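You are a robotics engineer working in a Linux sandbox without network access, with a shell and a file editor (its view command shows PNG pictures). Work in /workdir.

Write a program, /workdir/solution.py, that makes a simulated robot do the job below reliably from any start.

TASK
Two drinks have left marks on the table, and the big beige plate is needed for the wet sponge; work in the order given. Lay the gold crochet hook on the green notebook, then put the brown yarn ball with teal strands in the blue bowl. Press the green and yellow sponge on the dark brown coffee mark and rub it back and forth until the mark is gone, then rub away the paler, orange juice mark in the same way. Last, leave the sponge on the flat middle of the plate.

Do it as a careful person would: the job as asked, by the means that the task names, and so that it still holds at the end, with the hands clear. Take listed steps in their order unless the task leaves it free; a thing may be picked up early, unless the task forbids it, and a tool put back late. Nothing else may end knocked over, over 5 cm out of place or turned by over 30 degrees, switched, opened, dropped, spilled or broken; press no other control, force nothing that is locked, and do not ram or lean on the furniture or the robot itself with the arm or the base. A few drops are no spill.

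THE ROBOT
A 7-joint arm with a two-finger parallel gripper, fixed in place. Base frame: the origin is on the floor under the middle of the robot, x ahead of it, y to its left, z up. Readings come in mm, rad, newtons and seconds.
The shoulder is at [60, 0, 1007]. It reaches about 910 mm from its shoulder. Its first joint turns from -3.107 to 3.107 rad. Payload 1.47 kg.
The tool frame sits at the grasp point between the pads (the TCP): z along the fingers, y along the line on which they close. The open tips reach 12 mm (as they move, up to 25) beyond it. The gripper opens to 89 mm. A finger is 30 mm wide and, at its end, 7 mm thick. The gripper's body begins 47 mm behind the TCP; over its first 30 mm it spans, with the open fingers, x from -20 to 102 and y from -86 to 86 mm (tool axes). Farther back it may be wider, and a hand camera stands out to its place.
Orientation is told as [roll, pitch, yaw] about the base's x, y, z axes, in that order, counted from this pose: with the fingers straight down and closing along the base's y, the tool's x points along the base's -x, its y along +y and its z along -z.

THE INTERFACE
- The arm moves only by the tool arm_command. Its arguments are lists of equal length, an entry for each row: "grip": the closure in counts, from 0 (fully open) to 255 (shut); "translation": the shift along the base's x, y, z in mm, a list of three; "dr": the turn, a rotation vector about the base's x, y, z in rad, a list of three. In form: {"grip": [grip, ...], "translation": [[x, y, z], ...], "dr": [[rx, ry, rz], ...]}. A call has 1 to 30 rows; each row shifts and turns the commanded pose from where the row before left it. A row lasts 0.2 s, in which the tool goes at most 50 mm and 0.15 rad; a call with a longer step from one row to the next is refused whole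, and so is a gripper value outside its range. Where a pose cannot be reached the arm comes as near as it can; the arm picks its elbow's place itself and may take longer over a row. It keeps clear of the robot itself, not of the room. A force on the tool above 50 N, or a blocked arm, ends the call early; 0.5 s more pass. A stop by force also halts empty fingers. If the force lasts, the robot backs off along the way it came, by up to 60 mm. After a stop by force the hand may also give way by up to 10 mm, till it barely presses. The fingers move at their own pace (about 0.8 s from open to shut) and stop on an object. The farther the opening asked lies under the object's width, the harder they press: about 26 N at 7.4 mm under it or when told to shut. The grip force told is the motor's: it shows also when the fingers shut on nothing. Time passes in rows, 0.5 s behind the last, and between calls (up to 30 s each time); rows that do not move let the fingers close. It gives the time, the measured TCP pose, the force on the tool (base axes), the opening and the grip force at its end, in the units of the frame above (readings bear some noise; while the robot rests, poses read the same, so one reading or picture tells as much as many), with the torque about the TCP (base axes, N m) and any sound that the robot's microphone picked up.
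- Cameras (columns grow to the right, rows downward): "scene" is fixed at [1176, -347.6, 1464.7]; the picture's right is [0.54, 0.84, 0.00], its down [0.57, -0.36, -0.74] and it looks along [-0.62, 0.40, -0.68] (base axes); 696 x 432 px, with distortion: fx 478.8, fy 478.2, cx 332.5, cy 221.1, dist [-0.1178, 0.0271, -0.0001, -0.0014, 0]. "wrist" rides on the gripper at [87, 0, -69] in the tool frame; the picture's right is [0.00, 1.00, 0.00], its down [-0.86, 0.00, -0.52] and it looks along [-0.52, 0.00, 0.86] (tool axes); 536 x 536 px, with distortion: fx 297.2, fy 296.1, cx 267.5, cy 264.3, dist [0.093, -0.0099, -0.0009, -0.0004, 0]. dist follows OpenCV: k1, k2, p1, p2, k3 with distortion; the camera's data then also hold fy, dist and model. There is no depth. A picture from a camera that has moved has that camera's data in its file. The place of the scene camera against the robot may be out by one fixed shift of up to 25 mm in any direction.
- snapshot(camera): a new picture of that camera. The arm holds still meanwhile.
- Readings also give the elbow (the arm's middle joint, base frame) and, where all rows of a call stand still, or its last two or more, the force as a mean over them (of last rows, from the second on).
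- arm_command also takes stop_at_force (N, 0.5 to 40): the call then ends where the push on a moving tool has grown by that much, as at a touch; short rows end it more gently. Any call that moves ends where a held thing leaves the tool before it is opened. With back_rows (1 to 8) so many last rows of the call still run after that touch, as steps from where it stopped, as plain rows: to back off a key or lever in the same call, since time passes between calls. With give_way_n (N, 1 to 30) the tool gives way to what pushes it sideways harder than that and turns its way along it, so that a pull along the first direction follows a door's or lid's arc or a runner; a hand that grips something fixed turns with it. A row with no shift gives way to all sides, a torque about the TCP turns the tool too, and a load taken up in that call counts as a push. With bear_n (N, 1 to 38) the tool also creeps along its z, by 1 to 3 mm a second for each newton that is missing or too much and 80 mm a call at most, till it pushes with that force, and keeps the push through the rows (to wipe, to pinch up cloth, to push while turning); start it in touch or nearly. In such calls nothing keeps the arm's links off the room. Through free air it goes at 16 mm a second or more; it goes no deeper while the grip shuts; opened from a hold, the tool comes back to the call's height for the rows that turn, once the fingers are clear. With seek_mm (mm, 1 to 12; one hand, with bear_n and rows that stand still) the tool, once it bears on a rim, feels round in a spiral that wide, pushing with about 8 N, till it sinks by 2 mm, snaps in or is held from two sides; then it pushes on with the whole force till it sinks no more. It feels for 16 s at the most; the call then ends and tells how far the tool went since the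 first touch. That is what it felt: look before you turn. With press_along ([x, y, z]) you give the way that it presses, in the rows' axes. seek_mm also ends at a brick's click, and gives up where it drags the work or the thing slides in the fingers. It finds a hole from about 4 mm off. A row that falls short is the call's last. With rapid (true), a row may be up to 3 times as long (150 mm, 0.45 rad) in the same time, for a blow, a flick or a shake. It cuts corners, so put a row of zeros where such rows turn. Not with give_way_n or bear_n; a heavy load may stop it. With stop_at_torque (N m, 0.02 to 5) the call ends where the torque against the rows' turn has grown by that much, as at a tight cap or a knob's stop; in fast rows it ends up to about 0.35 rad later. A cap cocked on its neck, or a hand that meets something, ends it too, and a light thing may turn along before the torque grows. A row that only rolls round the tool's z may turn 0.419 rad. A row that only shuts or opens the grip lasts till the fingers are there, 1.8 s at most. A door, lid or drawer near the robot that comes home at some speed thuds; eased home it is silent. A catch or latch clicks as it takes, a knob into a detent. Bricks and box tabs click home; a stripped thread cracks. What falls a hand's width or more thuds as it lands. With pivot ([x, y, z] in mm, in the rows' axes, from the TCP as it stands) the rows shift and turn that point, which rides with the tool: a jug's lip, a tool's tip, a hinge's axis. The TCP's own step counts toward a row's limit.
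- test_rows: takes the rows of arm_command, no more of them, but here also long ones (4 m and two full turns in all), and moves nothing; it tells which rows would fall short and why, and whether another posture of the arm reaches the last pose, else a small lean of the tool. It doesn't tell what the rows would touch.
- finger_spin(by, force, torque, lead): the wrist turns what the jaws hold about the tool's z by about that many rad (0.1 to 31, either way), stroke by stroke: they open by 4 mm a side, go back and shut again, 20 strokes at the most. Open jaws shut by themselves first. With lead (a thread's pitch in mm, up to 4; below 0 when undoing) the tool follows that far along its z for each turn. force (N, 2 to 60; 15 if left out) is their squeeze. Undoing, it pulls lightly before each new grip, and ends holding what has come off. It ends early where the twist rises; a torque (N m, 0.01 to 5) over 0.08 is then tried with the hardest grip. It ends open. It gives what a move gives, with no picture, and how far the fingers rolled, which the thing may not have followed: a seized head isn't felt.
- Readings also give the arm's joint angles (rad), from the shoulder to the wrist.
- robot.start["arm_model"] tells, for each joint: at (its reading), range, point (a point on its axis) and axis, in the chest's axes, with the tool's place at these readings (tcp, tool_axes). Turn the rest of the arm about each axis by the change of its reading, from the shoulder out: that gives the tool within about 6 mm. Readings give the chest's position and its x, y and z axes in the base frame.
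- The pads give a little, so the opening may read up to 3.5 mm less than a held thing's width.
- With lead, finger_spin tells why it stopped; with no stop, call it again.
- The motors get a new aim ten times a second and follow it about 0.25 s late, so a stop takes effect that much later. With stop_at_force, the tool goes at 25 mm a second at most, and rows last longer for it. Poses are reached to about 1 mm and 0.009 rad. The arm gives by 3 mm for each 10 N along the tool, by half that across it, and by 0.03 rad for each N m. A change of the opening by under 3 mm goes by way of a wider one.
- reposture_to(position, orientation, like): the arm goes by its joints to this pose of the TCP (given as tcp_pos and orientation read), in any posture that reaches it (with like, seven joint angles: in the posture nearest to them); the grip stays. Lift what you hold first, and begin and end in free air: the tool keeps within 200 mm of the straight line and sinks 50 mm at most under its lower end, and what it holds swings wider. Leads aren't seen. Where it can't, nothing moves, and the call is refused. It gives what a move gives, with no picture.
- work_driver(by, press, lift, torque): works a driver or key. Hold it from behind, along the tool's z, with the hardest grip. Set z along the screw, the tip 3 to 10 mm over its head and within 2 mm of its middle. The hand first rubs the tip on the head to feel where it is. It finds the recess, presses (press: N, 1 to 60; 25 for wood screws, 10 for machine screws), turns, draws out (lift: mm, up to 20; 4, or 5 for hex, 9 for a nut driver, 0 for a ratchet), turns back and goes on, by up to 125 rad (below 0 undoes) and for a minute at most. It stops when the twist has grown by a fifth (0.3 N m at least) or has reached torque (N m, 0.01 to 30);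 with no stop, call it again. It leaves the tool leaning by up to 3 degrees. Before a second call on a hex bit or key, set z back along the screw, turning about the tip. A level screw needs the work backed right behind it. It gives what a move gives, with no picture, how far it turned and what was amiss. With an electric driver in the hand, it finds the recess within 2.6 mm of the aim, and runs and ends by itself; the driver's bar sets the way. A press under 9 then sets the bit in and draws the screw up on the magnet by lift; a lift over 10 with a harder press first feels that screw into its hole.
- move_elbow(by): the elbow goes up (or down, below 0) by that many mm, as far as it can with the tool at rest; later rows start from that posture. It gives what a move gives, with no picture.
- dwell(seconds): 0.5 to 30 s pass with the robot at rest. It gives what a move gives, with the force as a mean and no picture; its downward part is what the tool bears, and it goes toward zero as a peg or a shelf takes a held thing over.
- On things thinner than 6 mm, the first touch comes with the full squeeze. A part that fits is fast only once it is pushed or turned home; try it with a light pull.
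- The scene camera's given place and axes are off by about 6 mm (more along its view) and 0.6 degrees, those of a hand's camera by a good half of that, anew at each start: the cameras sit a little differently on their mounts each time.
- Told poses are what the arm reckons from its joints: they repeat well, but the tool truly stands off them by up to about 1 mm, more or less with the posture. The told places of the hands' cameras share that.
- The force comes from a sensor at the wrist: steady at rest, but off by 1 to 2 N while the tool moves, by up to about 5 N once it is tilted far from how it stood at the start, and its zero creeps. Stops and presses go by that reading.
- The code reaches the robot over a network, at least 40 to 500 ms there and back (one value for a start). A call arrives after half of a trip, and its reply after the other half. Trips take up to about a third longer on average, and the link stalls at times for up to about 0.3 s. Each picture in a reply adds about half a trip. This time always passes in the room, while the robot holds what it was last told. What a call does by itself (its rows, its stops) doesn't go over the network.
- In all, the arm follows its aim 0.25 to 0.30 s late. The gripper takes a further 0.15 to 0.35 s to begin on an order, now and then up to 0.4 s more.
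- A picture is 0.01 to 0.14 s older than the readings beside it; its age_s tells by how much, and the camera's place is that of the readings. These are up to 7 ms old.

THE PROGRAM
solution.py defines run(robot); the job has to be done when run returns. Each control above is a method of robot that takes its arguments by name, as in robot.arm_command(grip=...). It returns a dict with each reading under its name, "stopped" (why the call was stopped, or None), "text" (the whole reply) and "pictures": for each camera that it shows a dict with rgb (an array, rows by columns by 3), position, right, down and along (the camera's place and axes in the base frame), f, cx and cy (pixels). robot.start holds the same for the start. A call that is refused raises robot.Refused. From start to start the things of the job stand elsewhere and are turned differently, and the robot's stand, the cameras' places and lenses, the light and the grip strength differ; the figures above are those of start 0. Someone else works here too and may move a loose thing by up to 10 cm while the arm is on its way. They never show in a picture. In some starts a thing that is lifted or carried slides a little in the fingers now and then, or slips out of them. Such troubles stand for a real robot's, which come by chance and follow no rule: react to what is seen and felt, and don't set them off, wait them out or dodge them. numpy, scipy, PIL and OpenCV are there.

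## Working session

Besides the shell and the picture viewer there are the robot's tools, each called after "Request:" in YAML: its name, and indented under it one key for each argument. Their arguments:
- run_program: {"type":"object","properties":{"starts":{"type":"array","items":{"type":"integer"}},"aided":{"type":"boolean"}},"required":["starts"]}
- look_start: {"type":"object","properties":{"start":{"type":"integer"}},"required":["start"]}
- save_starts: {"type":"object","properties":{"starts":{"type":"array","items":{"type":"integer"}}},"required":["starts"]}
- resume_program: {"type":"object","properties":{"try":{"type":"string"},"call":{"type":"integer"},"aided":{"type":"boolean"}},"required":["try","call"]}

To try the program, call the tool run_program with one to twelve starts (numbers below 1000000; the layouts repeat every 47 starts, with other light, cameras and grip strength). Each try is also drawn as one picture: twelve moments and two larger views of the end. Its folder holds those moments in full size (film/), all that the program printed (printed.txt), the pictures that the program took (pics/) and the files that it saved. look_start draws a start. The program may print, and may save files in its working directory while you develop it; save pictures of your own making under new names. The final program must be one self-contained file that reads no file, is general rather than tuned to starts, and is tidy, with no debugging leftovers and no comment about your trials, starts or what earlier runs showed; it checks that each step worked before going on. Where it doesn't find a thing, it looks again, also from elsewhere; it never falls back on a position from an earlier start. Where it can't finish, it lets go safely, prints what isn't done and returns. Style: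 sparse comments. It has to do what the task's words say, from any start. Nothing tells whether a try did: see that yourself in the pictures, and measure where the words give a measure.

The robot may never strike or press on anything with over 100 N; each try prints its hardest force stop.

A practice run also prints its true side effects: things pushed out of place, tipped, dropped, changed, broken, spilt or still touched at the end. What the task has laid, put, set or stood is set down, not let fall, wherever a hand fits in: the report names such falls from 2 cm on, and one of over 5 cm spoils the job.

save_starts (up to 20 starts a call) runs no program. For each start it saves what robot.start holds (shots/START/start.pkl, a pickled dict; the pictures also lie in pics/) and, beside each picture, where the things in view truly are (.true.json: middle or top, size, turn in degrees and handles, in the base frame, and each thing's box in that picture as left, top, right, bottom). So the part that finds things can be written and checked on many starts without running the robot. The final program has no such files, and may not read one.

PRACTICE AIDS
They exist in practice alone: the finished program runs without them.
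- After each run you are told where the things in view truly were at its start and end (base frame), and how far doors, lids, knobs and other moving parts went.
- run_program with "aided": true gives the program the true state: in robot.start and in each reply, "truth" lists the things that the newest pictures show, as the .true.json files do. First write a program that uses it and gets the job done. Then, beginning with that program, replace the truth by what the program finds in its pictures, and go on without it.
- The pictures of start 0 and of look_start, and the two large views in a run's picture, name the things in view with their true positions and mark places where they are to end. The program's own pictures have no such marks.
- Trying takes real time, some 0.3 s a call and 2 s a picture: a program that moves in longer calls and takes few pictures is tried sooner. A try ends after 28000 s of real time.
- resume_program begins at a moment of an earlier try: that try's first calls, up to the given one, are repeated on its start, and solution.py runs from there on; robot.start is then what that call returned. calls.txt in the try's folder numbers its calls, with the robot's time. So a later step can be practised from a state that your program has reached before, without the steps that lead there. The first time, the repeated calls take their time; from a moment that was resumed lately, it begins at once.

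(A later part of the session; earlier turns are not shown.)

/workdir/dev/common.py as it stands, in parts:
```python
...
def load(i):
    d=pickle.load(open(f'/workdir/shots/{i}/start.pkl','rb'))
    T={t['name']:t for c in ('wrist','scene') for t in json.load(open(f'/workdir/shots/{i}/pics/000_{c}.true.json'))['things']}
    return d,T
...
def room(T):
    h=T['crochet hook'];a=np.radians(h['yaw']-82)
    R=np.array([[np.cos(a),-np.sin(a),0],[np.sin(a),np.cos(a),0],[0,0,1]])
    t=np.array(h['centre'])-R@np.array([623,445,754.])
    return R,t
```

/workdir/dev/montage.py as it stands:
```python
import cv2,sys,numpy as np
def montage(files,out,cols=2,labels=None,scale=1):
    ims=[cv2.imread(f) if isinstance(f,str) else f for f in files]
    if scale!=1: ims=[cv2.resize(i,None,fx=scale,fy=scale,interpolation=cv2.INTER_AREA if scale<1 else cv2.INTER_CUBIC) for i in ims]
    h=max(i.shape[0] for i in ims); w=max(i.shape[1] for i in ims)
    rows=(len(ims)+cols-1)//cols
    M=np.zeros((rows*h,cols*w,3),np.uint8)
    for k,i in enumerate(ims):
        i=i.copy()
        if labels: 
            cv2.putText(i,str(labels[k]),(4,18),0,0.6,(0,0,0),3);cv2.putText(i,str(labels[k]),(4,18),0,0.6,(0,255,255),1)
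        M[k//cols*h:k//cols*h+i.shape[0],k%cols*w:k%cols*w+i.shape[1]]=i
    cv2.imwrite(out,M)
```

View /workdir/viz/a.png

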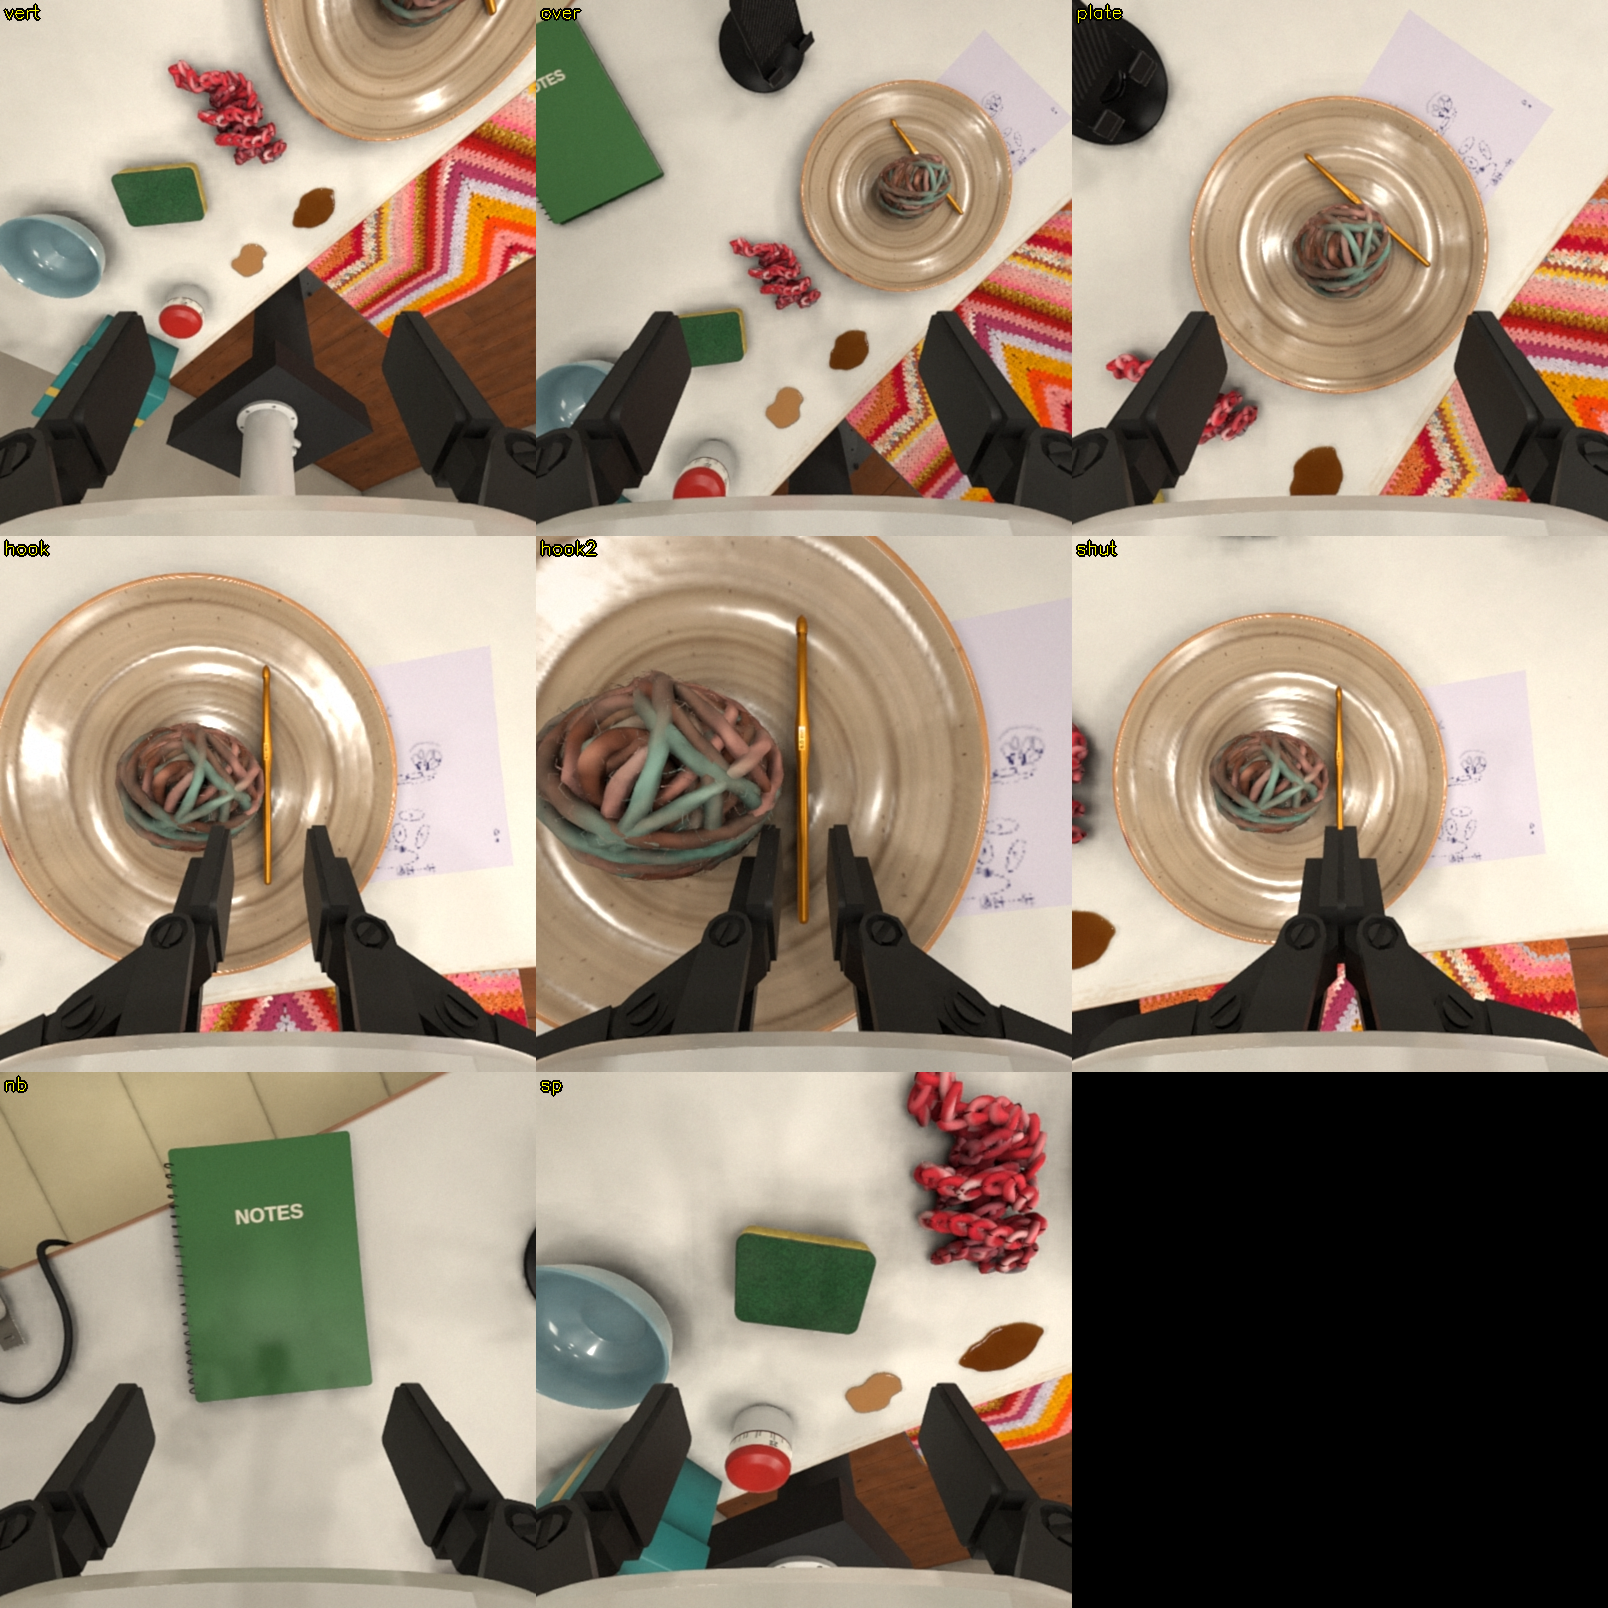

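View /workdir/viz/b.png

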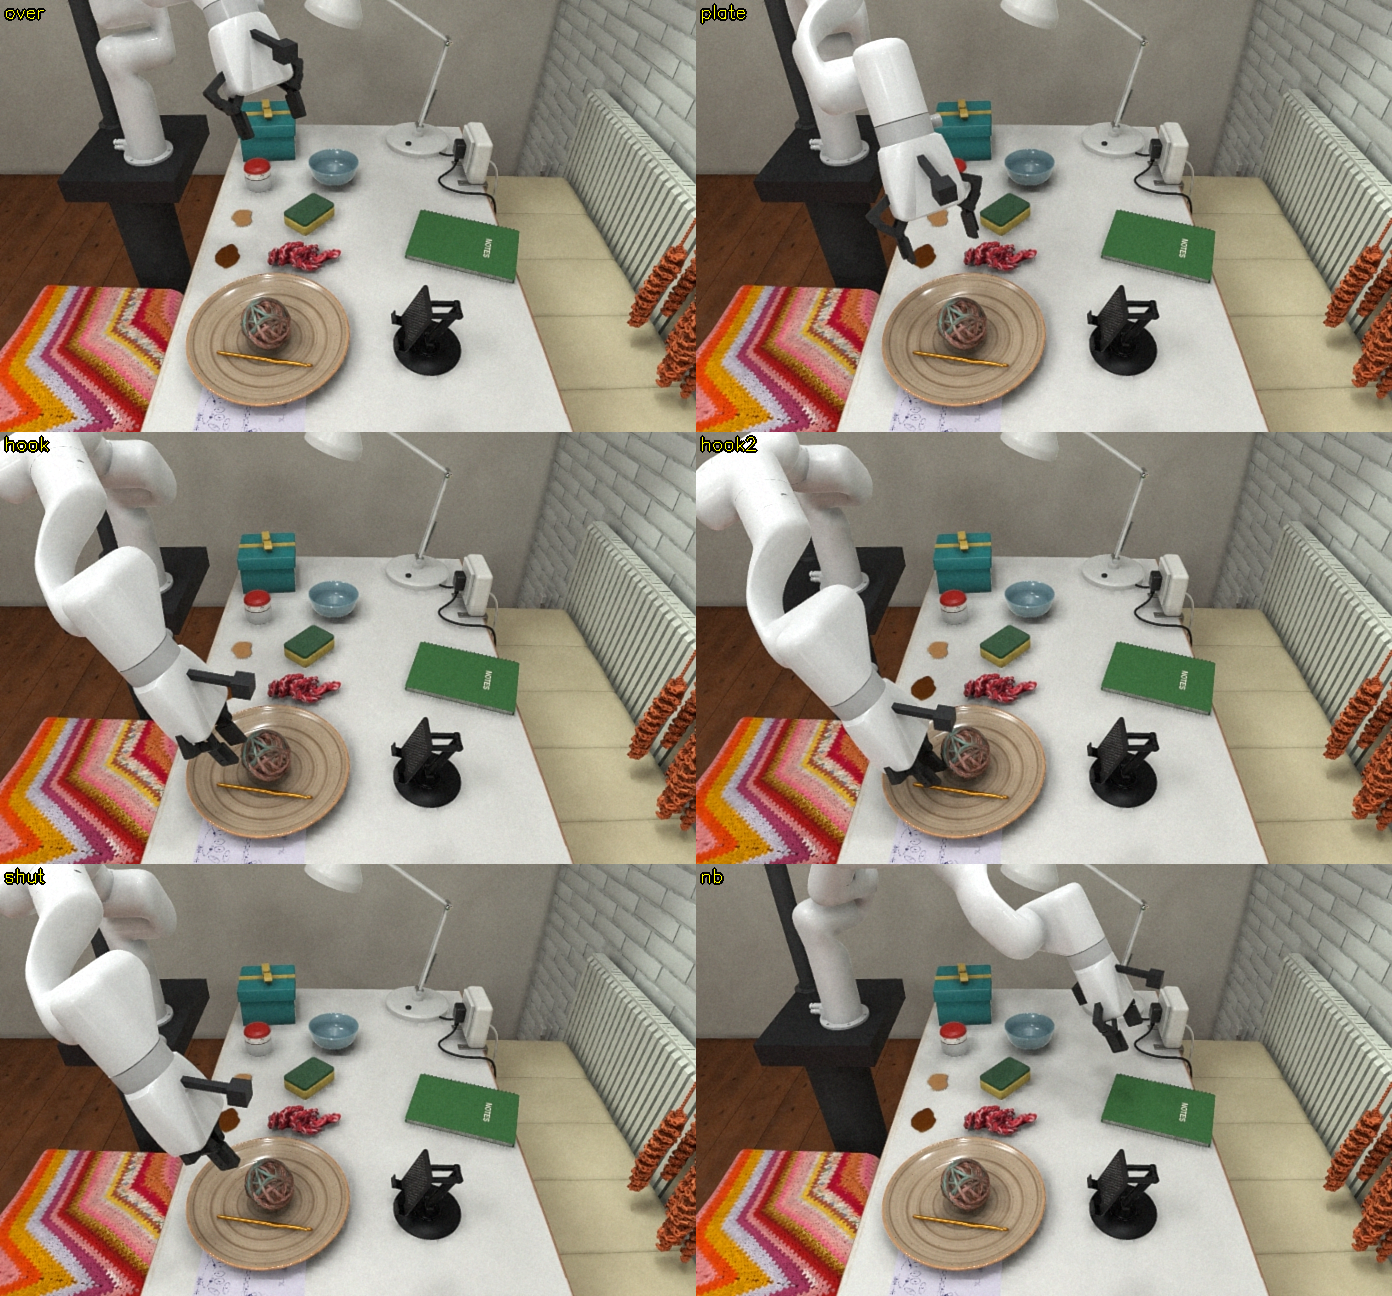

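```bash
cd /workdir; cat > dev/aided1.py <<'E'
import numpy as np, pickle
from scipy.spatial.transform import Rotation as Rot
UP=np.array([0,0,1.])
def wrap(a): return (a+np.pi)%(2*np.pi)-np.pi
def unit(a): return np.array([np.cos(a),np.sin(a),0.])
def attitude(heading,lean):
    return Rot.from_rotvec([lean[1],-lean[0],0]).as_matrix()@Rot.from_rotvec([0,0,heading]).as_matrix()@np.diag([1.,-1,-1])
def counts(mm): return int(np.clip(round(np.interp(mm,[0,18.6,88.9],[255,200,0])),0,255))
class Arm:
    def __init__(s,robot):
        s.robot=robot;s.now=robot.start;s.grip=0;s.T={};s.note(robot.start);s.log=[]
        s.rel=-s.now['joint angles'][6]
    def note(s,r):
        s.now=r
        for t in r.get('truth',[]): s.T[t['name']]=t
        return r
    @property
    def p(s): return np.array(s.now['tcp_pos'],float)
    @property
    def R(s): return Rot.from_euler('xyz',s.now['orientation']).as_matrix()@np.diag([-1.,1,-1])
    def az(s,p): return np.arctan2(p[1],p[0]-60)
    def pose(s):
        R=s.R;z=R[:,2];h=np.hypot(z[0],z[1]);lean=z[:2]/max(h,1e-9)*np.arctan2(h,-z[2])
        x=Rot.from_rotvec([-lean[1],lean[0],0]).apply(R[:,0])
        a=s.az(s.p)
        return a+s.rel+wrap(np.arctan2(x[1],x[0])-a-s.rel),lean
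    def send(s,tr,dr=None,**kw):
        n=len(tr);dr=np.zeros((n,3)) if dr is None else dr
        for i in range(0,n,30):
            m=len(tr[i:i+30])
            r=s.note(s.robot.arm_command(grip=[s.grip]*m,translation=np.asarray(tr[i:i+30],float).tolist(),dr=np.asarray(dr[i:i+30],float).tolist(),**kw))
            print('  t',r['t'],r['tcp_pos'],r['orientation'],'F',r['ft_force'],'o',r['opening'],r['grasp_force'],r['stopped'] or '',[k for k in r if k not in s.robot.start and 'allow' not in k])
            if r['stopped']: print(r['text']) if 'stop_at_force' not in kw else 0;break
        return r
    def go(s,p,heading=None,tilt=None,step=35,**kw):
        h0,l0=s.pose();p0=s.p;p=np.array(p,float);a=s.az(p)
        h1=h0 if heading is None else a+wrap(heading-a)
        l1=l0 if tilt is None else tilt*unit(h1)[:2]
        n=int(max(1,np.ceil(np.linalg.norm(p-p0)/step),np.ceil((abs(h1-h0)+np.linalg.norm(l1-l0))/0.14)))
        Rs=[attitude(h0+(h1-h0)*k/n,l0+(l1-l0)*k/n) for k in range(n+1)]
        s.rel=h1-a
        return s.send([(p-p0)/n]*n,[Rot.from_matrix(b@a_.T).as_rotvec() for a_,b in zip(Rs,Rs[1:])],**kw)
    def jaws(s,c,n=1):
        s.grip=c;return s.send(np.zeros((n,3)))
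    def touch(s,depth,force=3,step=1.):
        n=int(np.ceil(depth/step));return s.send([-UP*step]*n,stop_at_force=force)
    def snap(s,name,cam='wrist'):
        r=s.note(s.robot.snapshot(camera=cam));s.log.append((name,r))
        print(name,{k:s.T[k].get('centre') for k in ('crochet hook','yarn ball','sponge')},r['tcp_pos'])
    def at(s,n): t=s.T[n];return np.array(t.get('centre',t.get('top')),float)
def run(robot):
    A=Arm(robot)
    try: job(A)
    finally: pickle.dump(A.log,open('log.pkl','wb'))
def job(A):
    pl=A.at('stoneware plate');sp=A.at('sponge')
    c=(pl+sp)/2;a=A.az(c)
    A.go([*(c-130*unit(a))[:2],A.p[2]])
    A.go([*(c-40*unit(a))[:2],1030],a,0.5);A.snap('over');A.snap('over','scene')
    h=A.at('crochet hook');ha=np.radians(A.T['crochet hook']['yaw']);u=unit(ha);th=0.5
    z=attitude(ha,th*u[:2])[:,2];x=attitude(ha,th*u[:2])[:,0]
    corner=h-64*u;corner[2]=749
    tcp=corner-25*z+15*x
    A.grip=counts(22)
    A.go(tcp-70*z+10*UP,ha,th);A.snap('hook')
    A.go(tcp+9*UP);A.snap('hook2')
    A.touch(16);A.snap('touch')
    A.send([UP*0.7]);A.jaws(255);A.snap('grip')
    A.go(A.p-30*z,step=10);A.snap('lift');A.go(A.p+UP*100);A.snap('lift2');A.snap('lift2','scene')
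    nb=A.at('pattern notebook');a=A.az(nb)
    corner=nb-75*unit(a);corner[2]=753
    R=attitude(a,th*unit(a)[:2]);tcp=corner-25*R[:,2]+15*R[:,0]
    A.go([*tcp[:2],A.p[2]],a,th);A.snap('nb');A.snap('nb','scene')
    A.go(tcp+10*UP);A.touch(18);A.snap('down');A.send([UP*0.7]);A.jaws(counts(22));A.snap('rel')
    A.go(A.p+UP*120-40*unit(a));A.snap('rel2');A.snap('rel2','scene')
    b=A.at('yarn ball');a=A.az(b);A.grip=0
    R=attitude(a,th*unit(a)[:2])
    A.go(b-130*R[:,2],a,th);A.snap('ball');b=A.at('yarn ball')
    A.go(b-60*R[:,2]);A.snap('ball2');A.go(b-4*R[:,2],step=12);A.snap('ball3')
    A.jaws(counts(60));A.snap('ballgrip')
    A.go(A.p+UP*90);A.snap('balllift');A.snap('balllift','scene')
    bo=A.at('bead bowl');a=A.az(bo);bo[2]=747+39;R=attitude(a,th*unit(a)[:2])
    A.go([*(bo-60*unit(a))[:2],A.p[2]],a,th);A.snap('bowl');A.snap('bowl','scene')
    A.go(bo-4*R[:,2]+60*UP);A.snap('bowl2');A.go(bo-4*R[:,2]+20*UP);A.touch(28);A.snap('bowl3')
    A.jaws(counts(A.now['opening']+9));A.snap('bowlrel');A.go(A.p+100*UP,step=15);A.snap('bowlrel2');A.snap('bowlrel2','scene')
    sp=A.at('sponge');C=np.array(A.T['sponge']['corners'])[:,:2];e=[C[1]-C[0],C[2]-C[1]];e=max(e,key=np.linalg.norm);sa=np.arctan2(e[1],e[0]);a=A.az(sp)
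    if abs(wrap(sa-a))>np.pi/2: sa+=np.pi
    th=0.25;R=attitude(sa,th*unit(sa)[:2]);A.grip=0
    tcp=np.array([sp[0],sp[1],740+12+18])-5*unit(sa)*0-8*R[:,2]*[1,1,0]
    A.go(tcp+110*UP-25*unit(sa),sa,th);A.snap('sponge');A.go(tcp+45*UP);A.go(tcp,step=12);A.snap('sponge2');A.jaws(255);A.snap('spgrip')
    A.go(A.p+UP*80);A.snap('splift');A.snap('splift','scene')
    ra=np.radians(A.T['stoneware plate']['yaw']);room=lambda x,y:np.array([*(pl+(x-579)*unit(ra)+(y-447)*unit(ra+np.pi/2))[:2],0])
    hd=ra+np.pi/2
    for m in (room(362,333),room(245,340)):
        look=m-70*unit(hd)+UP*(tcp[2]+100)
        A.go(look,hd,th);A.snap('mark')
        for k in range(3):
            A.go(m+UP*(tcp[2]+8));A.touch(16)
            A.send([[0,0,0]]*3,bear_n=6)
            v=unit(hd)*12
            A.send([v,v,-v,-v,-v,-v,v,v]*2,bear_n=6);A.snap('rub','scene')
            A.go(A.p+UP*30);A.go(look);A.snap('mark')
    pl=A.at('stoneware plate');a=A.az(pl)
    A.go([*(pl-60*unit(a))[:2],tcp[2]+100],a,th);A.snap('plate')
    A.go([*(pl-2*unit(a))[:2],tcp[2]+50]);A.go([*(pl-2*unit(a))[:2],tcp[2]+18]);A.touch(18);A.jaws(0);A.go(A.p+100*UP-40*unit(a));A.snap('end');A.snap('end','scene')
E
cp dev/aided1.py solution.py
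```

```text
(no output)
```

Request:
run_program:
  starts: [1]
  aided: true

```text
start 1: the program crashed; ended at 7 s after 3 calls; force stops 0; side effects: none; picture: runs/004_start1/film.png
truly, at the start (base frame, mm): crochet hook middle [445.0, -623.0, 754.0], turned -8.0 degrees; pattern notebook middle [809.0, -340.0, 746.0], turned -109.0 degrees; yarn ball middle [445.0, -581.0, 788.0], turned -90.0 degrees; bead bowl top [543.0, -113.0, 747.0], turned -138.0 degrees; sponge middle [495.0, -264.0, 756.0]; short crochet spiral middle [492.0, -390.0, 761.0], turned -90.0 degrees; stoneware plate middle [447.0, -579.0, 753.0], turned -90.0 degrees; dial middle [370.0, -140.0, 788.0], turned to 0.0 degrees (shut 0.0, open 355.0)
truly, at the end (base frame, mm): crochet hook middle [445.0, -623.0, 754.0], turned -8.0 degrees; pattern notebook middle [809.0, -340.0, 746.0], turned -109.0 degrees; yarn ball middle [445.0, -581.0, 788.0], turned -90.0 degrees; bead bowl top [543.0, -113.0, 747.0], turned -138.0 degrees; sponge middle [495.0, -264.0, 756.0]; short crochet spiral middle [492.0, -390.0, 761.0], turned -90.0 degrees; stoneware plate middle [447.0, -579.0, 753.0], turned -90.0 degrees; dial middle [370.0, -140.0, 788.0], turned to 0.0 degrees (shut 0.0, open 355.0); phone stand cradle middle [684.0, -585.0, 814.0], turned to 0.0 degrees (shut 0.0, open -50.0); kitchen timer middle [370.0, -140.0, 757.0], turned -90.0 degrees; bead bowl middle [543.0, -113.0, 766.0], turned -138.0 degrees; phone stand arm middle [721.0, -586.0, 796.0], turned to 0.0 degrees (shut -35.0, open 15.0); phone stand swivel middle [703.0, -586.0, 749.0], turned to -0.0 degrees (shut -180.0, open 180.0); phone stand middle [703.0, -586.0, 742.0], turned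 -90.0 degrees; stitch chart middle [434.0, -718.0, 740.0], its own corners [[355.0, -645.0, 740.0], [356.0, -791.0, 740.0], [514.0, -790.0, 740.0], [513.0, -644.0, 740.0]], 100% lying open
truly, parts that move: dial turns from 0 (shut) to 355 (open) degrees: 0 at the start, 0 to 0 on the way, 0 at the end; phone stand cradle turns from 0 (shut) to -50 (open) degrees: 0 at the start, 0 to 0 on the way, 0 at the end; phone stand arm turns from -35 (shut) to 15 (open) degrees: 0 at the start, 0 to 0 on the way, 0 at the end; phone stand swivel turns from -180 (shut) to 180 (open) degrees: -0 at the start, -0 to -0 on the way, -0 at the end
  t 1.7 [380.1, -328.7, 1110.3] [-0.002, 0.002, 0.0] F [-0.1, 0.1, 0.2] o 88.9 0.2  []
  t 6.6 [443.3, -394.0, 1030.9] [0.002, 0.491, 2.344] F [0.1, 0.1, -0.2] o 88.9 0.0  []
Traceback (most recent call last):
  File "solution.py", line 53, in run
    try: job(A)
         ~~~^^^
  File "solution.py", line 59, in job
    A.go([*(c-40*unit(a))[:2],1030],a,0.5);A.snap('over');A.snap('over','scene')
                                           ~~~~~~^^^^^^^^
  File "solution.py", line 49, in snap
    print(name,{k:s.T[k].get('centre') for k in ('crochet hook','yarn ball','sponge')},r['tcp_pos'])
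                                                                                       ~^^^^^^^^^^^
KeyError: 'tcp_pos'
```

```bash
cd /workdir; sed -i "s/        s.now=r$/        s.now=r if 'tcp_pos' in r else s.now/; s/,r\['tcp_pos'\])$/)/; s/s.log.append((name,r))/s.log.append((name,r,s.now))/" dev/aided1.py; cp dev/aided1.py solution.py; python3 -c "
import pickle;L=pickle.load(open('runs/003_start1/log.pkl','rb'));print(L[0][1].keys(),L[0][1]['text'])"
```

```text
dict_keys(['stopped', 'text', 'taken', 'truth', 'pictures']) taken
```

Request:
run_program:
  starts: [1]
  aided: true

```text
start 1: the program ran to its end; ended at 168 s after 125 calls; force stops 1, the hardest at 59 N; side effects: plate was pushed out of place; chart was pushed out of place; sponge is still touched; picture: runs/005_start1/film.png
truly, at the start (base frame, mm): crochet hook middle [445.0, -623.0, 754.0], turned -8.0 degrees; pattern notebook middle [809.0, -340.0, 746.0], turned -109.0 degrees; yarn ball middle [445.0, -581.0, 788.0], turned -90.0 degrees; bead bowl top [543.0, -113.0, 747.0], turned -138.0 degrees; sponge middle [495.0, -264.0, 756.0]; short crochet spiral middle [492.0, -390.0, 761.0], turned -90.0 degrees; stoneware plate middle [447.0, -579.0, 753.0], turned -90.0 degrees; dial middle [370.0, -140.0, 788.0], turned to 0.0 degrees (shut 0.0, open 355.0)
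truly, at the end (base frame, mm): crochet hook middle [799.0, -335.0, 756.0], turned -24.0 degrees; pattern notebook middle [809.0, -340.0, 746.0], turned -109.0 degrees; yarn ball middle [540.0, -602.0, 787.0], turned 82.0 degrees; sponge middle [419.0, -566.0, 883.0]; stoneware plate top [483.0, -632.0, 749.0], turned -86.0 degrees; stoneware plate middle [483.0, -632.0, 753.0], turned -86.0 degrees; short crochet spiral middle [492.0, -390.0, 761.0], turned -90.0 degrees; phone stand cradle middle [684.0, -585.0, 814.0], turned to 0.0 degrees (shut 0.0, open -50.0); stitch chart middle [439.0, -776.0, 740.0], its own corners [[419.0, -671.0, 740.0], [332.0, -788.0, 740.0], [459.0, -882.0, 740.0], [546.0, -765.0, 740.0]], 100% lying open; phone stand arm middle [721.0, -586.0, 796.0], turned to 0.0 degrees (shut -35.0, open 15.0); phone stand swivel middle [703.0, -586.0, 749.0], turned to -0.0 degrees (shut -180.0, open 180.0); phone stand middle [703.0, -586.0, 742.0], turned -90.0 degrees; mottled yarn ball middle [663.0, -834.0, 783.0], turned -90.0 degrees; dial middle [370.0, -140.0, 788.0], turned to 0.0 degrees (shut 0.0, open 355.0); kitchen timer middle [370.0, -140.0, 757.0], turned -90.0 degrees
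truly, parts that move: dial turns from 0 (shut) to 355 (open) degrees: 0 at the start, 0 to 0 on the way, 0 at the end; phone stand cradle turns from 0 (shut) to -50 (open) degrees: 0 at the start, 0 to 0 on the way, 0 at the end; phone stand arm turns from -35 (shut) to 15 (open) degrees: 0 at the start, 0 to 0 on the way, 0 at the end; phone stand swivel turns from -180 (shut) to 180 (open) degrees: -0 at the start, -0 to -0 on the way, -0 at the end; desk lamp switch slides from 0 (shut) to 2 (open) mm: -0 at the start, -0 to -0 on the way, -0 at the end
he tool changed by as much as was asked; the commanded pose now lies on the row's line, as far along as the tool got ['stopped in row 6']
  t 146.1 [340.0, -245.7, 775.6] [0.0, 0.252, 3.142] F [-1.8, -0.1, 4.3] o 22.4 25.3  ['mean force']
  t 150.0 [339.8, -245.9, 772.3] [0.0, 0.25, 3.138] F [-3.9, -1.2, 6.8] o 22.4 25.3  []
rub {'crochet hook': [799.0, -335.0, 756.0], 'yarn ball': [443.0, -584.0, 788.0], 'sponge': [342.0, -246.0, 756.0]}
  t 151.2 [341.2, -244.9, 801.2] [0.002, 0.251, 3.14] F [-0.6, -0.4, 0.1] o 22.0 24.0  []
  t 152.5 [269.8, -244.4, 869.3] [0.002, 0.25, 3.138] F [-0.5, -0.3, -0.7] o 22.0 24.5  []
mark {'crochet hook': [799.0, -335.0, 756.0], 'yarn ball': [443.0, -584.0, 788.0], 'sponge': [274.0, -245.0, 846.0]}
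  t 155.5 [413.6, -530.4, 871.1] [-0.004, 0.25, 2.162] F [-0.5, -0.3, -0.7] o 22.0 24.0  []
plate {'crochet hook': [799.0, -335.0, 756.0], 'yarn ball': [443.0, -584.0, 788.0], 'sponge': [416.0, -533.0, 848.0]}
  t 157.8 [448.4, -580.7, 838.2] [-0.002, 0.288, 2.164] F [-3.3, 5.7, 20.0] o 26.2 28.0  []
  t 159.0 [452.7, -594.3, 843.8] [0.01, 0.37, 2.166] F [0.2, -1.4, 5.1] o 29.3 15.1 stopped in row 2: the force on the tool passed its limit at 59 N (the readings are from after the stop); the commanded pose is now the measured one ['stops so far', 'stopped in row 2']
t: 159.0
tcp_pos: [452.7, -594.3, 843.8]
orientation: [0.01, 0.37, 2.166]
ft_force: [0.2, -1.4, 5.1]
ft_torque: [0.29, 0.05, -0.01]
opening: 29.3
grasp_force: 15.1
joint angles: [-0.679, 0.766, -0.393, 1.484, 0.433, 0.595, -0.262]
elbow: [232.9, -164.9, 1184.0]
joints allow a turn about the tool's z of: [3.665, -3.491]
chest position: [-0.3, -0.2, 1007.0]
chest axes: [[1.0, -0.0001, 0.0002], [0.0001, 1.0, -0.0001], [-0.0002, 0.0001, 1.0]]
stops so far: 1, the hardest at 59 N
stopped in row 2: the force on the tool passed its limit at 59 N (the readings are from after the stop); the commanded pose is now the measured one
  t 163.3 [450.2, -588.6, 811.3] [0.004, 0.339, 2.166] F [-0.3, -0.3, -0.2] o 20.9 26.9  ['stops so far']
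  t 165.2 [450.4, -588.4, 811.4] [0.003, 0.34, 2.166] F [-0.3, -0.5, -0.6] o 88.5 0.0  ['mean force', 'stops so far']
  t 166.9 [428.1, -554.6, 911.7] [0.003, 0.34, 2.166] F [-0.2, -0.8, -0.9] o 88.5 0.0  ['stops so far']
end {'crochet hook': [799.0, -335.0, 756.0], 'yarn ball': [540.0, -602.0, 787.0], 'sponge': [419.0, -566.0, 883.0]}
end {'crochet hook': [799.0, -335.0, 756.0], 'yarn ball': [540.0, -602.0, 787.0], 'sponge': [419.0, -566.0, 883.0]}
```

```bash
cd /workdir; cut -c1-190 runs/005_start1/printed.txt | sed "s/'crochet hook'/h/; s/'yarn ball'/b/; s/'sponge'/s/; s/stopped in row \([0-9]*\):.*/STOP \1/; s/\.0,/,/g; s/\.0\]/]/g" | head -105; grep -m1 "stopped in row" runs/005_start1/printed.txt; cat >> dev/common.py <<'E'
def showlog(path,names,out,cols=4,scale=0.7,cam='wrist'):
    L=pickle.load(open(path,'rb'))
    W=[(f'{k} {e[0]}',e[1]['pictures'][cam]['rgb'][...,::-1]) for k,e in enumerate(L) if cam in e[1]['pictures'] and (names is None or e[0] in names)]
    montage([w for n,w in W],out,cols,[n for n,w in W],scale)
E
python3 - <<'E'
import sys; sys.path.insert(0,'/workdir/dev')
from common import *
showlog('runs/005_start1/log.pkl',['hook','touch','grip','lift2','nb','down','rel2','ball','ball2','ball3','ballgrip','balllift','sponge','sponge2','spgrip','splift'],'viz/a.png')
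showlog('runs/005_start1/log.pkl',['mark'],'viz/b.png')
E
```

```text
  t 1.7 [380.5, -328.8, 1110.7] [-0.002, 0.002, 0] F [-0.1, 0.2, 0.3] o 88.9 0.2  []
  t 6.6 [443.5, -394.2, 1031.1] [0.004, 0.496, 2.342] F [-0.1, 0, -0.3] o 88.9 0.0  []
over {h: [445, -623, 754], b: [445, -581, 788], s: [495, -264, 756]}
over {h: [445, -623, 754], b: [445, -581, 788], s: [495, -264, 756]}
  t 10.0 [348.9, -608.1, 848.9] [-0.004, 0.501, 3.004] F [-0.3, -0.1, -0.7] o 22.8 0.0  []
hook {h: [445, -623, 754], b: [445, -581, 788], s: [495, -264, 756]}
  t 11.6 [383.4, -615.4, 787.8] [-0.002, 0.501, 3.002] F [-0.1, -0.1, -0.4] o 22.8 0.0  []
hook2 {h: [445, -623, 754], b: [445, -581, 788], s: [495, -264, 756]}
  t 14.8 [383.7, -615.2, 780.3] [-0.002, 0.501, 3.002] F [-0.1, 0.5, 0.5] o 22.8 0.1 STOP 11
touch {h: [445, -623, 754], b: [445, -581, 787], s: [495, -264, 756]}
  t 16.0 [383.6, -615.3, 780.6] [-0.004, 0.501, 3.002] F [-0.1, 0.2, -0.2] o 22.8 0.1  []
  t 17.3 [383.4, -615.5, 780.7] [-0.002, 0.501, 3.002] F [-0.2, 0, -0.3] o 5.7 26.8  ['mean force']
grip {h: [445, -623, 754], b: [445, -581, 788], s: [495, -264, 756]}
  t 19.2 [368.4, -613.3, 806.7] [-0.004, 0.501, 3.002] F [-0.2, 0.2, -0.9] o 5.7 26.9  []
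lift {h: [430, -622, 780], b: [445, -580, 788], s: [495, -264, 756]}
  t 20.9 [368.4, -612.9, 906.9] [-0.002, 0.501, 3.002] F [0, -0.2, -0.7] o 5.7 26.3  []
lift2 {h: [430, -622, 880], b: [445, -580, 788], s: [495, -264, 756]}
lift2 {h: [430, -622, 880], b: [445, -580, 788], s: [495, -264, 756]}
  t 25.8 [742.7, -309.7, 906.9] [-0.002, 0.501, 2.719] F [-0.1, -0.2, -0.5] o 5.7 27.6  []
nb {h: [799, -336, 880], b: [445, -580, 788], s: [495, -264, 756]}
nb {h: [799, -336, 880], b: [445, -580, 788], s: [495, -264, 756]}
  t 28.6 [742.4, -309.1, 792.2] [-0.002, 0.501, 2.719] F [-0.3, -0.2, -0.6] o 5.7 27.1  []
  t 31.8 [742.8, -308.8, 783.1] [-0.002, 0.503, 2.719] F [-0.2, -0.1, 0.4] o 5.7 27.0 STOP 13
down {h: [799, -335, 756], b: [445, -580, 788], s: [495, -264, 756]}
  t 33.0 [741.2, -308.9, 783.5] [-0.002, 0.501, 2.717] F [-0.1, -0.1, -0.5] o 5.7 27.0  []
  t 34.5 [742.7, -308.9, 783.7] [-0.002, 0.501, 2.717] F [0.2, 0, -0.3] o 22.8 0.1  ['mean force']
rel {h: [799, -335, 756], b: [445, -580, 788], s: [495, -264, 756]}
  t 36.5 [706.3, -292.3, 903.9] [-0.002, 0.503, 2.719] F [0.1, -0.4, -0.2] o 22.8 0.0  []
rel2 {h: [799, -335, 756], b: [445, -580, 788], s: [495, -264, 756]}
rel2 {h: [799, -335, 756], b: [445, -580, 788], s: [495, -264, 756]}
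  t 40.0 [410.2, -527.2, 901.6] [-0.002, 0.499, 2.154] F [0, 0.6, -0.8] o 88.9 0.1  []
ball {h: [799, -335, 756], b: [445, -580, 788], s: [495, -264, 756]}
  t 41.6 [429.2, -556.5, 841.3] [0, 0.499, 2.154] F [-0.3, -0.5, -0.2] o 88.9 0.1  []
ball2 {h: [799, -335, 756], b: [445, -580, 788], s: [495, -264, 756]}
  t 43.7 [442.8, -578.8, 790.4] [0, 0.499, 2.154] F [-0.2, -0.2, -0.6] o 88.9 0.0  []
ball3 {h: [799, -335, 756], b: [445, -580, 788], s: [495, -264, 756]}
  t 45.5 [442.9, -578.6, 794.1] [0, 0.506, 2.154] F [-0.7, 0.4, 3.5] o 63.1 5.6  ['mean force']
ballgrip {h: [799, -335, 756], b: [445, -583, 788], s: [495, -264, 756]}
  t 47.2 [444, -579.2, 868.7] [0.002, 0.51, 2.157] F [0.7, -0.3, 2.5] o 60.0 0.1 STOP 3
t: 47.2
tcp_pos: [444, -579.2, 868.7]
orientation: [0.002, 0.51, 2.157]
ft_force: [0.7, -0.3, 2.5]
ft_torque: [0.11, 0.13, -0.06]
opening: 60.0
grasp_force: 0.1
joint angles: [-0.724, 0.604, -0.283, 1.723, 0.384, 0.342, -0.264]
elbow: [206, -149, 1218.9]
joints allow a turn about the tool's z of: [3.665, -3.665]
chest position: [-0.2, -0.1, 1007]
chest axes: [[1, 0, 0.0001], [0, 1, -0.0001], [-0.0001, 0.0001, 1]]
STOP 3
balllift {h: [799, -335, 756], b: [443, -584, 788], s: [495, -264, 756]}
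balllift {h: [799, -335, 756], b: [443, -584, 788], s: [495, -264, 756]}
  t 51.3 [483.7, -98.7, 865.1] [0.004, 0.494, 2.906] F [-0.6, -0.4, -0.4] o 60.0 0.1  []
bowl {h: [799, -335, 756], b: [443, -584, 788], s: [495, -264, 756]}
bowl {h: [799, -335, 756], b: [443, -584, 788], s: [495, -264, 756]}
  t 53.0 [541.1, -112.2, 849.2] [0.002, 0.491, 2.904] F [-0.7, -0.3, -0.2] o 60.0 0.2  []
bowl2 {h: [799, -335, 756], b: [443, -584, 788], s: [495, -264, 756]}
  t 54.4 [541.5, -111.6, 809.6] [0.002, 0.492, 2.906] F [0.2, -0.1, -0.4] o 60.0 0.0  []
  t 60.7 [541.5, -112.3, 782] [0.002, 0.492, 2.906] F [0.1, 0, -0.2] o 60.0 0.0  []
bowl3 {h: [799, -335, 756], b: [443, -584, 788], s: [495, -264, 756]}
  t 62.3 [541.3, -112.2, 781.9] [0, 0.492, 2.904] F [-0.2, 0, -0.7] o 68.4 0.0  ['mean force']
bowlrel {h: [799, -335, 756], b: [443, -584, 788], s: [495, -264, 756]}
  t 64.8 [541.3, -112, 882.1] [0.002, 0.492, 2.906] F [-0.5, -0.3, -0.7] o 68.8 0.0  []
bowlrel2 {h: [799, -335, 756], b: [443, -584, 788], s: [495, -264, 756]}
bowlrel2 {h: [799, -335, 756], b: [443, -584, 788], s: [495, -264, 756]}
  t 68.5 [477.5, -285.4, 879.2] [-0.004, 0.25, -2.255] F [-0.3, -0.1, -0.4] o 88.9 0.0  []
sponge {h: [799, -335, 756], b: [443, -584, 788], s: [495, -264, 756]}
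  t 69.9 [494.7, -265.7, 816.1] [-0.004, 0.248, -2.253] F [-0.3, -0.6, 0] o 88.9 0.0  []
  t 71.4 [493.2, -265.5, 769.7] [-0.004, 0.248, -2.251] F [0, -0.4, 0.1] o 88.9 0.1  []
sponge2 {h: [799, -335, 756], b: [443, -584, 788], s: [495, -264, 756]}
  t 75.9 [494.8, -266.5, 774.4] [0.002, 0.251, -2.255] F [-0.7, -0.3, 6.4] o 22.4 25.6  ['mean force']
spgrip {h: [799, -335, 756], b: [443, -584, 788], s: [497, -264, 757]}
  t 77.7 [493.2, -265, 849.4] [-0.005, 0.251, -2.257] F [0.1, -0.6, 0] o 22.0 23.7  []
splift {h: [799, -335, 756], b: [443, -584, 788], s: [495, -262, 826]}
splift {h: [799, -335, 756], b: [443, -584, 788], s: [495, -262, 826]}
  t 80.6 [262.8, -361.6, 870.6] [0, 0.242, -3.139] F [0, 0.3, -0.4] o 22.0 24.0  []
mark {h: [799, -335, 756], b: [443, -584, 788], s: [266, -362, 846]}
  t 82.4 [332.9, -363.4, 779.6] [0.003, 0.246, -3.138] F [-2.6, 0, 4.2] o 22.0 24.7  []
  t 84.4 [333.6, -363.9, 776.7] [0.005, 0.248, -3.136] F [-1.7, 0.2, 3.6] o 22.0 24.4 STOP 6
  t 85.7 [333.4, -363.7, 776.3] [0.007, 0.25, -3.136] F [-1.7, -0.3, 4.3] o 22.0 25.6  ['mean force']
  t 89.6 [333.5, -364.5, 773.7] [0.009, 0.248, -3.138] F [-3.6, 0.2, 6.3] o 22.4 25.4  []
rub {h: [799, -335, 756], b: [443, -584, 788], s: [336, -365, 756]}
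  t 91.0 [334.4, -362.4, 800.7] [0, 0.248, -3.14] F [0.2, -0.3, -0.5] o 22.0 23.6  []
  t 92.5 [262.5, -362.1, 869.7] [0, 0.248, -3.14] F [-0.1, -0.3, -0.5] o 22.0 24.0  []
mark {h: [799, -335, 756], b: [443, -584, 788], s: [266, -362, 846]}
  t 94.3 [333, -363.3, 780.1] [0.002, 0.248, -3.14] F [-2, -0.1, 4.3] o 22.0 24.6  []
  t 96.4 [334.2, -363.3, 777] [0.003, 0.25, -3.14] F [-2.1, -0.3, 3.7] o 22.0 25.1 STOP 7
  t 97.7 [334.1, -363.4, 776.6] [0.003, 0.25, -3.14] F [-2, 0.3, 4.5] o 22.0 24.8  ['mean force']
  t 101.6 [333.6, -364.2, 773.2] [0.005, 0.25, 3.141] F [-3.8, -0.3, 6.3] o 22.4 25.6  []
rub {h: [799, -335, 756], b: [443, -584, 788], s: [336, -364, 756]}
  t 103.0 [334.4, -362, 800.5] [0, 0.248, -3.14] F [0, -0.3, -0.5] o 22.0 23.9  []
  t 104.4 [263, -361.3, 869.5] [0, 0.248, -3.14] F [-0.1, 0, -0.3] o 22.0 23.9  []
mark {h: [799, -335, 756], b: [443, -584, 788], s: [267, -361, 846]}
  t 106.2 [333.1, -363.6, 780.1] [0.003, 0.25, -3.14] F [-2.3, -0.4, 3.6] o 22.0 24.2  []
  t 108.3 [334, -364.6, 776.7] [0.005, 0.252, -3.142] F [-1.7, -0.2, 3.6] o 22.0 25.3 STOP 7
  t 109.6 [334, -364.5, 775.6] [0.007, 0.251, -3.141] F [-2, -0.1, 5.1] o 22.4 25.1  ['mean force']
  t 113.5 [333.5, -364.9, 773.3] [0.003, 0.25, -3.14] F [-3.8, -0.2, 6.4] o 22.4 25.5  []
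rub {h: [799, -335, 756], b: [443, -584, 788], s: [336, -365, 756]}
  t 114.8 [334.3, -362.9, 800.3] [0.003, 0.25, -3.14] F [0.2, -0.4, -0.6] o 22.0 24.5  []
  t 116.3 [262.9, -361.4, 870.2] [0.002, 0.248, -3.138] F [0.1, -0.4, -0.7] o 22.0 24.3  []
mark {h: [799, -335, 756], b: [443, -584, 788], s: [267, -362, 847]}
  t 118.1 [269.8, -245.9, 869] [0.004, 0.248, -3.138] F [-0.2, -0.4, -0.5] o 22.0 24.0  []
mark {h: [799, -335, 756], b: [443, -584, 788], s: [274, -245, 846]}
  t 14.8 [383.7, -615.2, 780.3] [-0.002, 0.501, 3.002] F [-0.1, 0.5, 0.5] o 22.8 0.1 stopped in row 11: the force on the tool changed by as much as was asked; the commanded pose now lies on the row's line, as far along as the tool got ['stopped in row 11']
```

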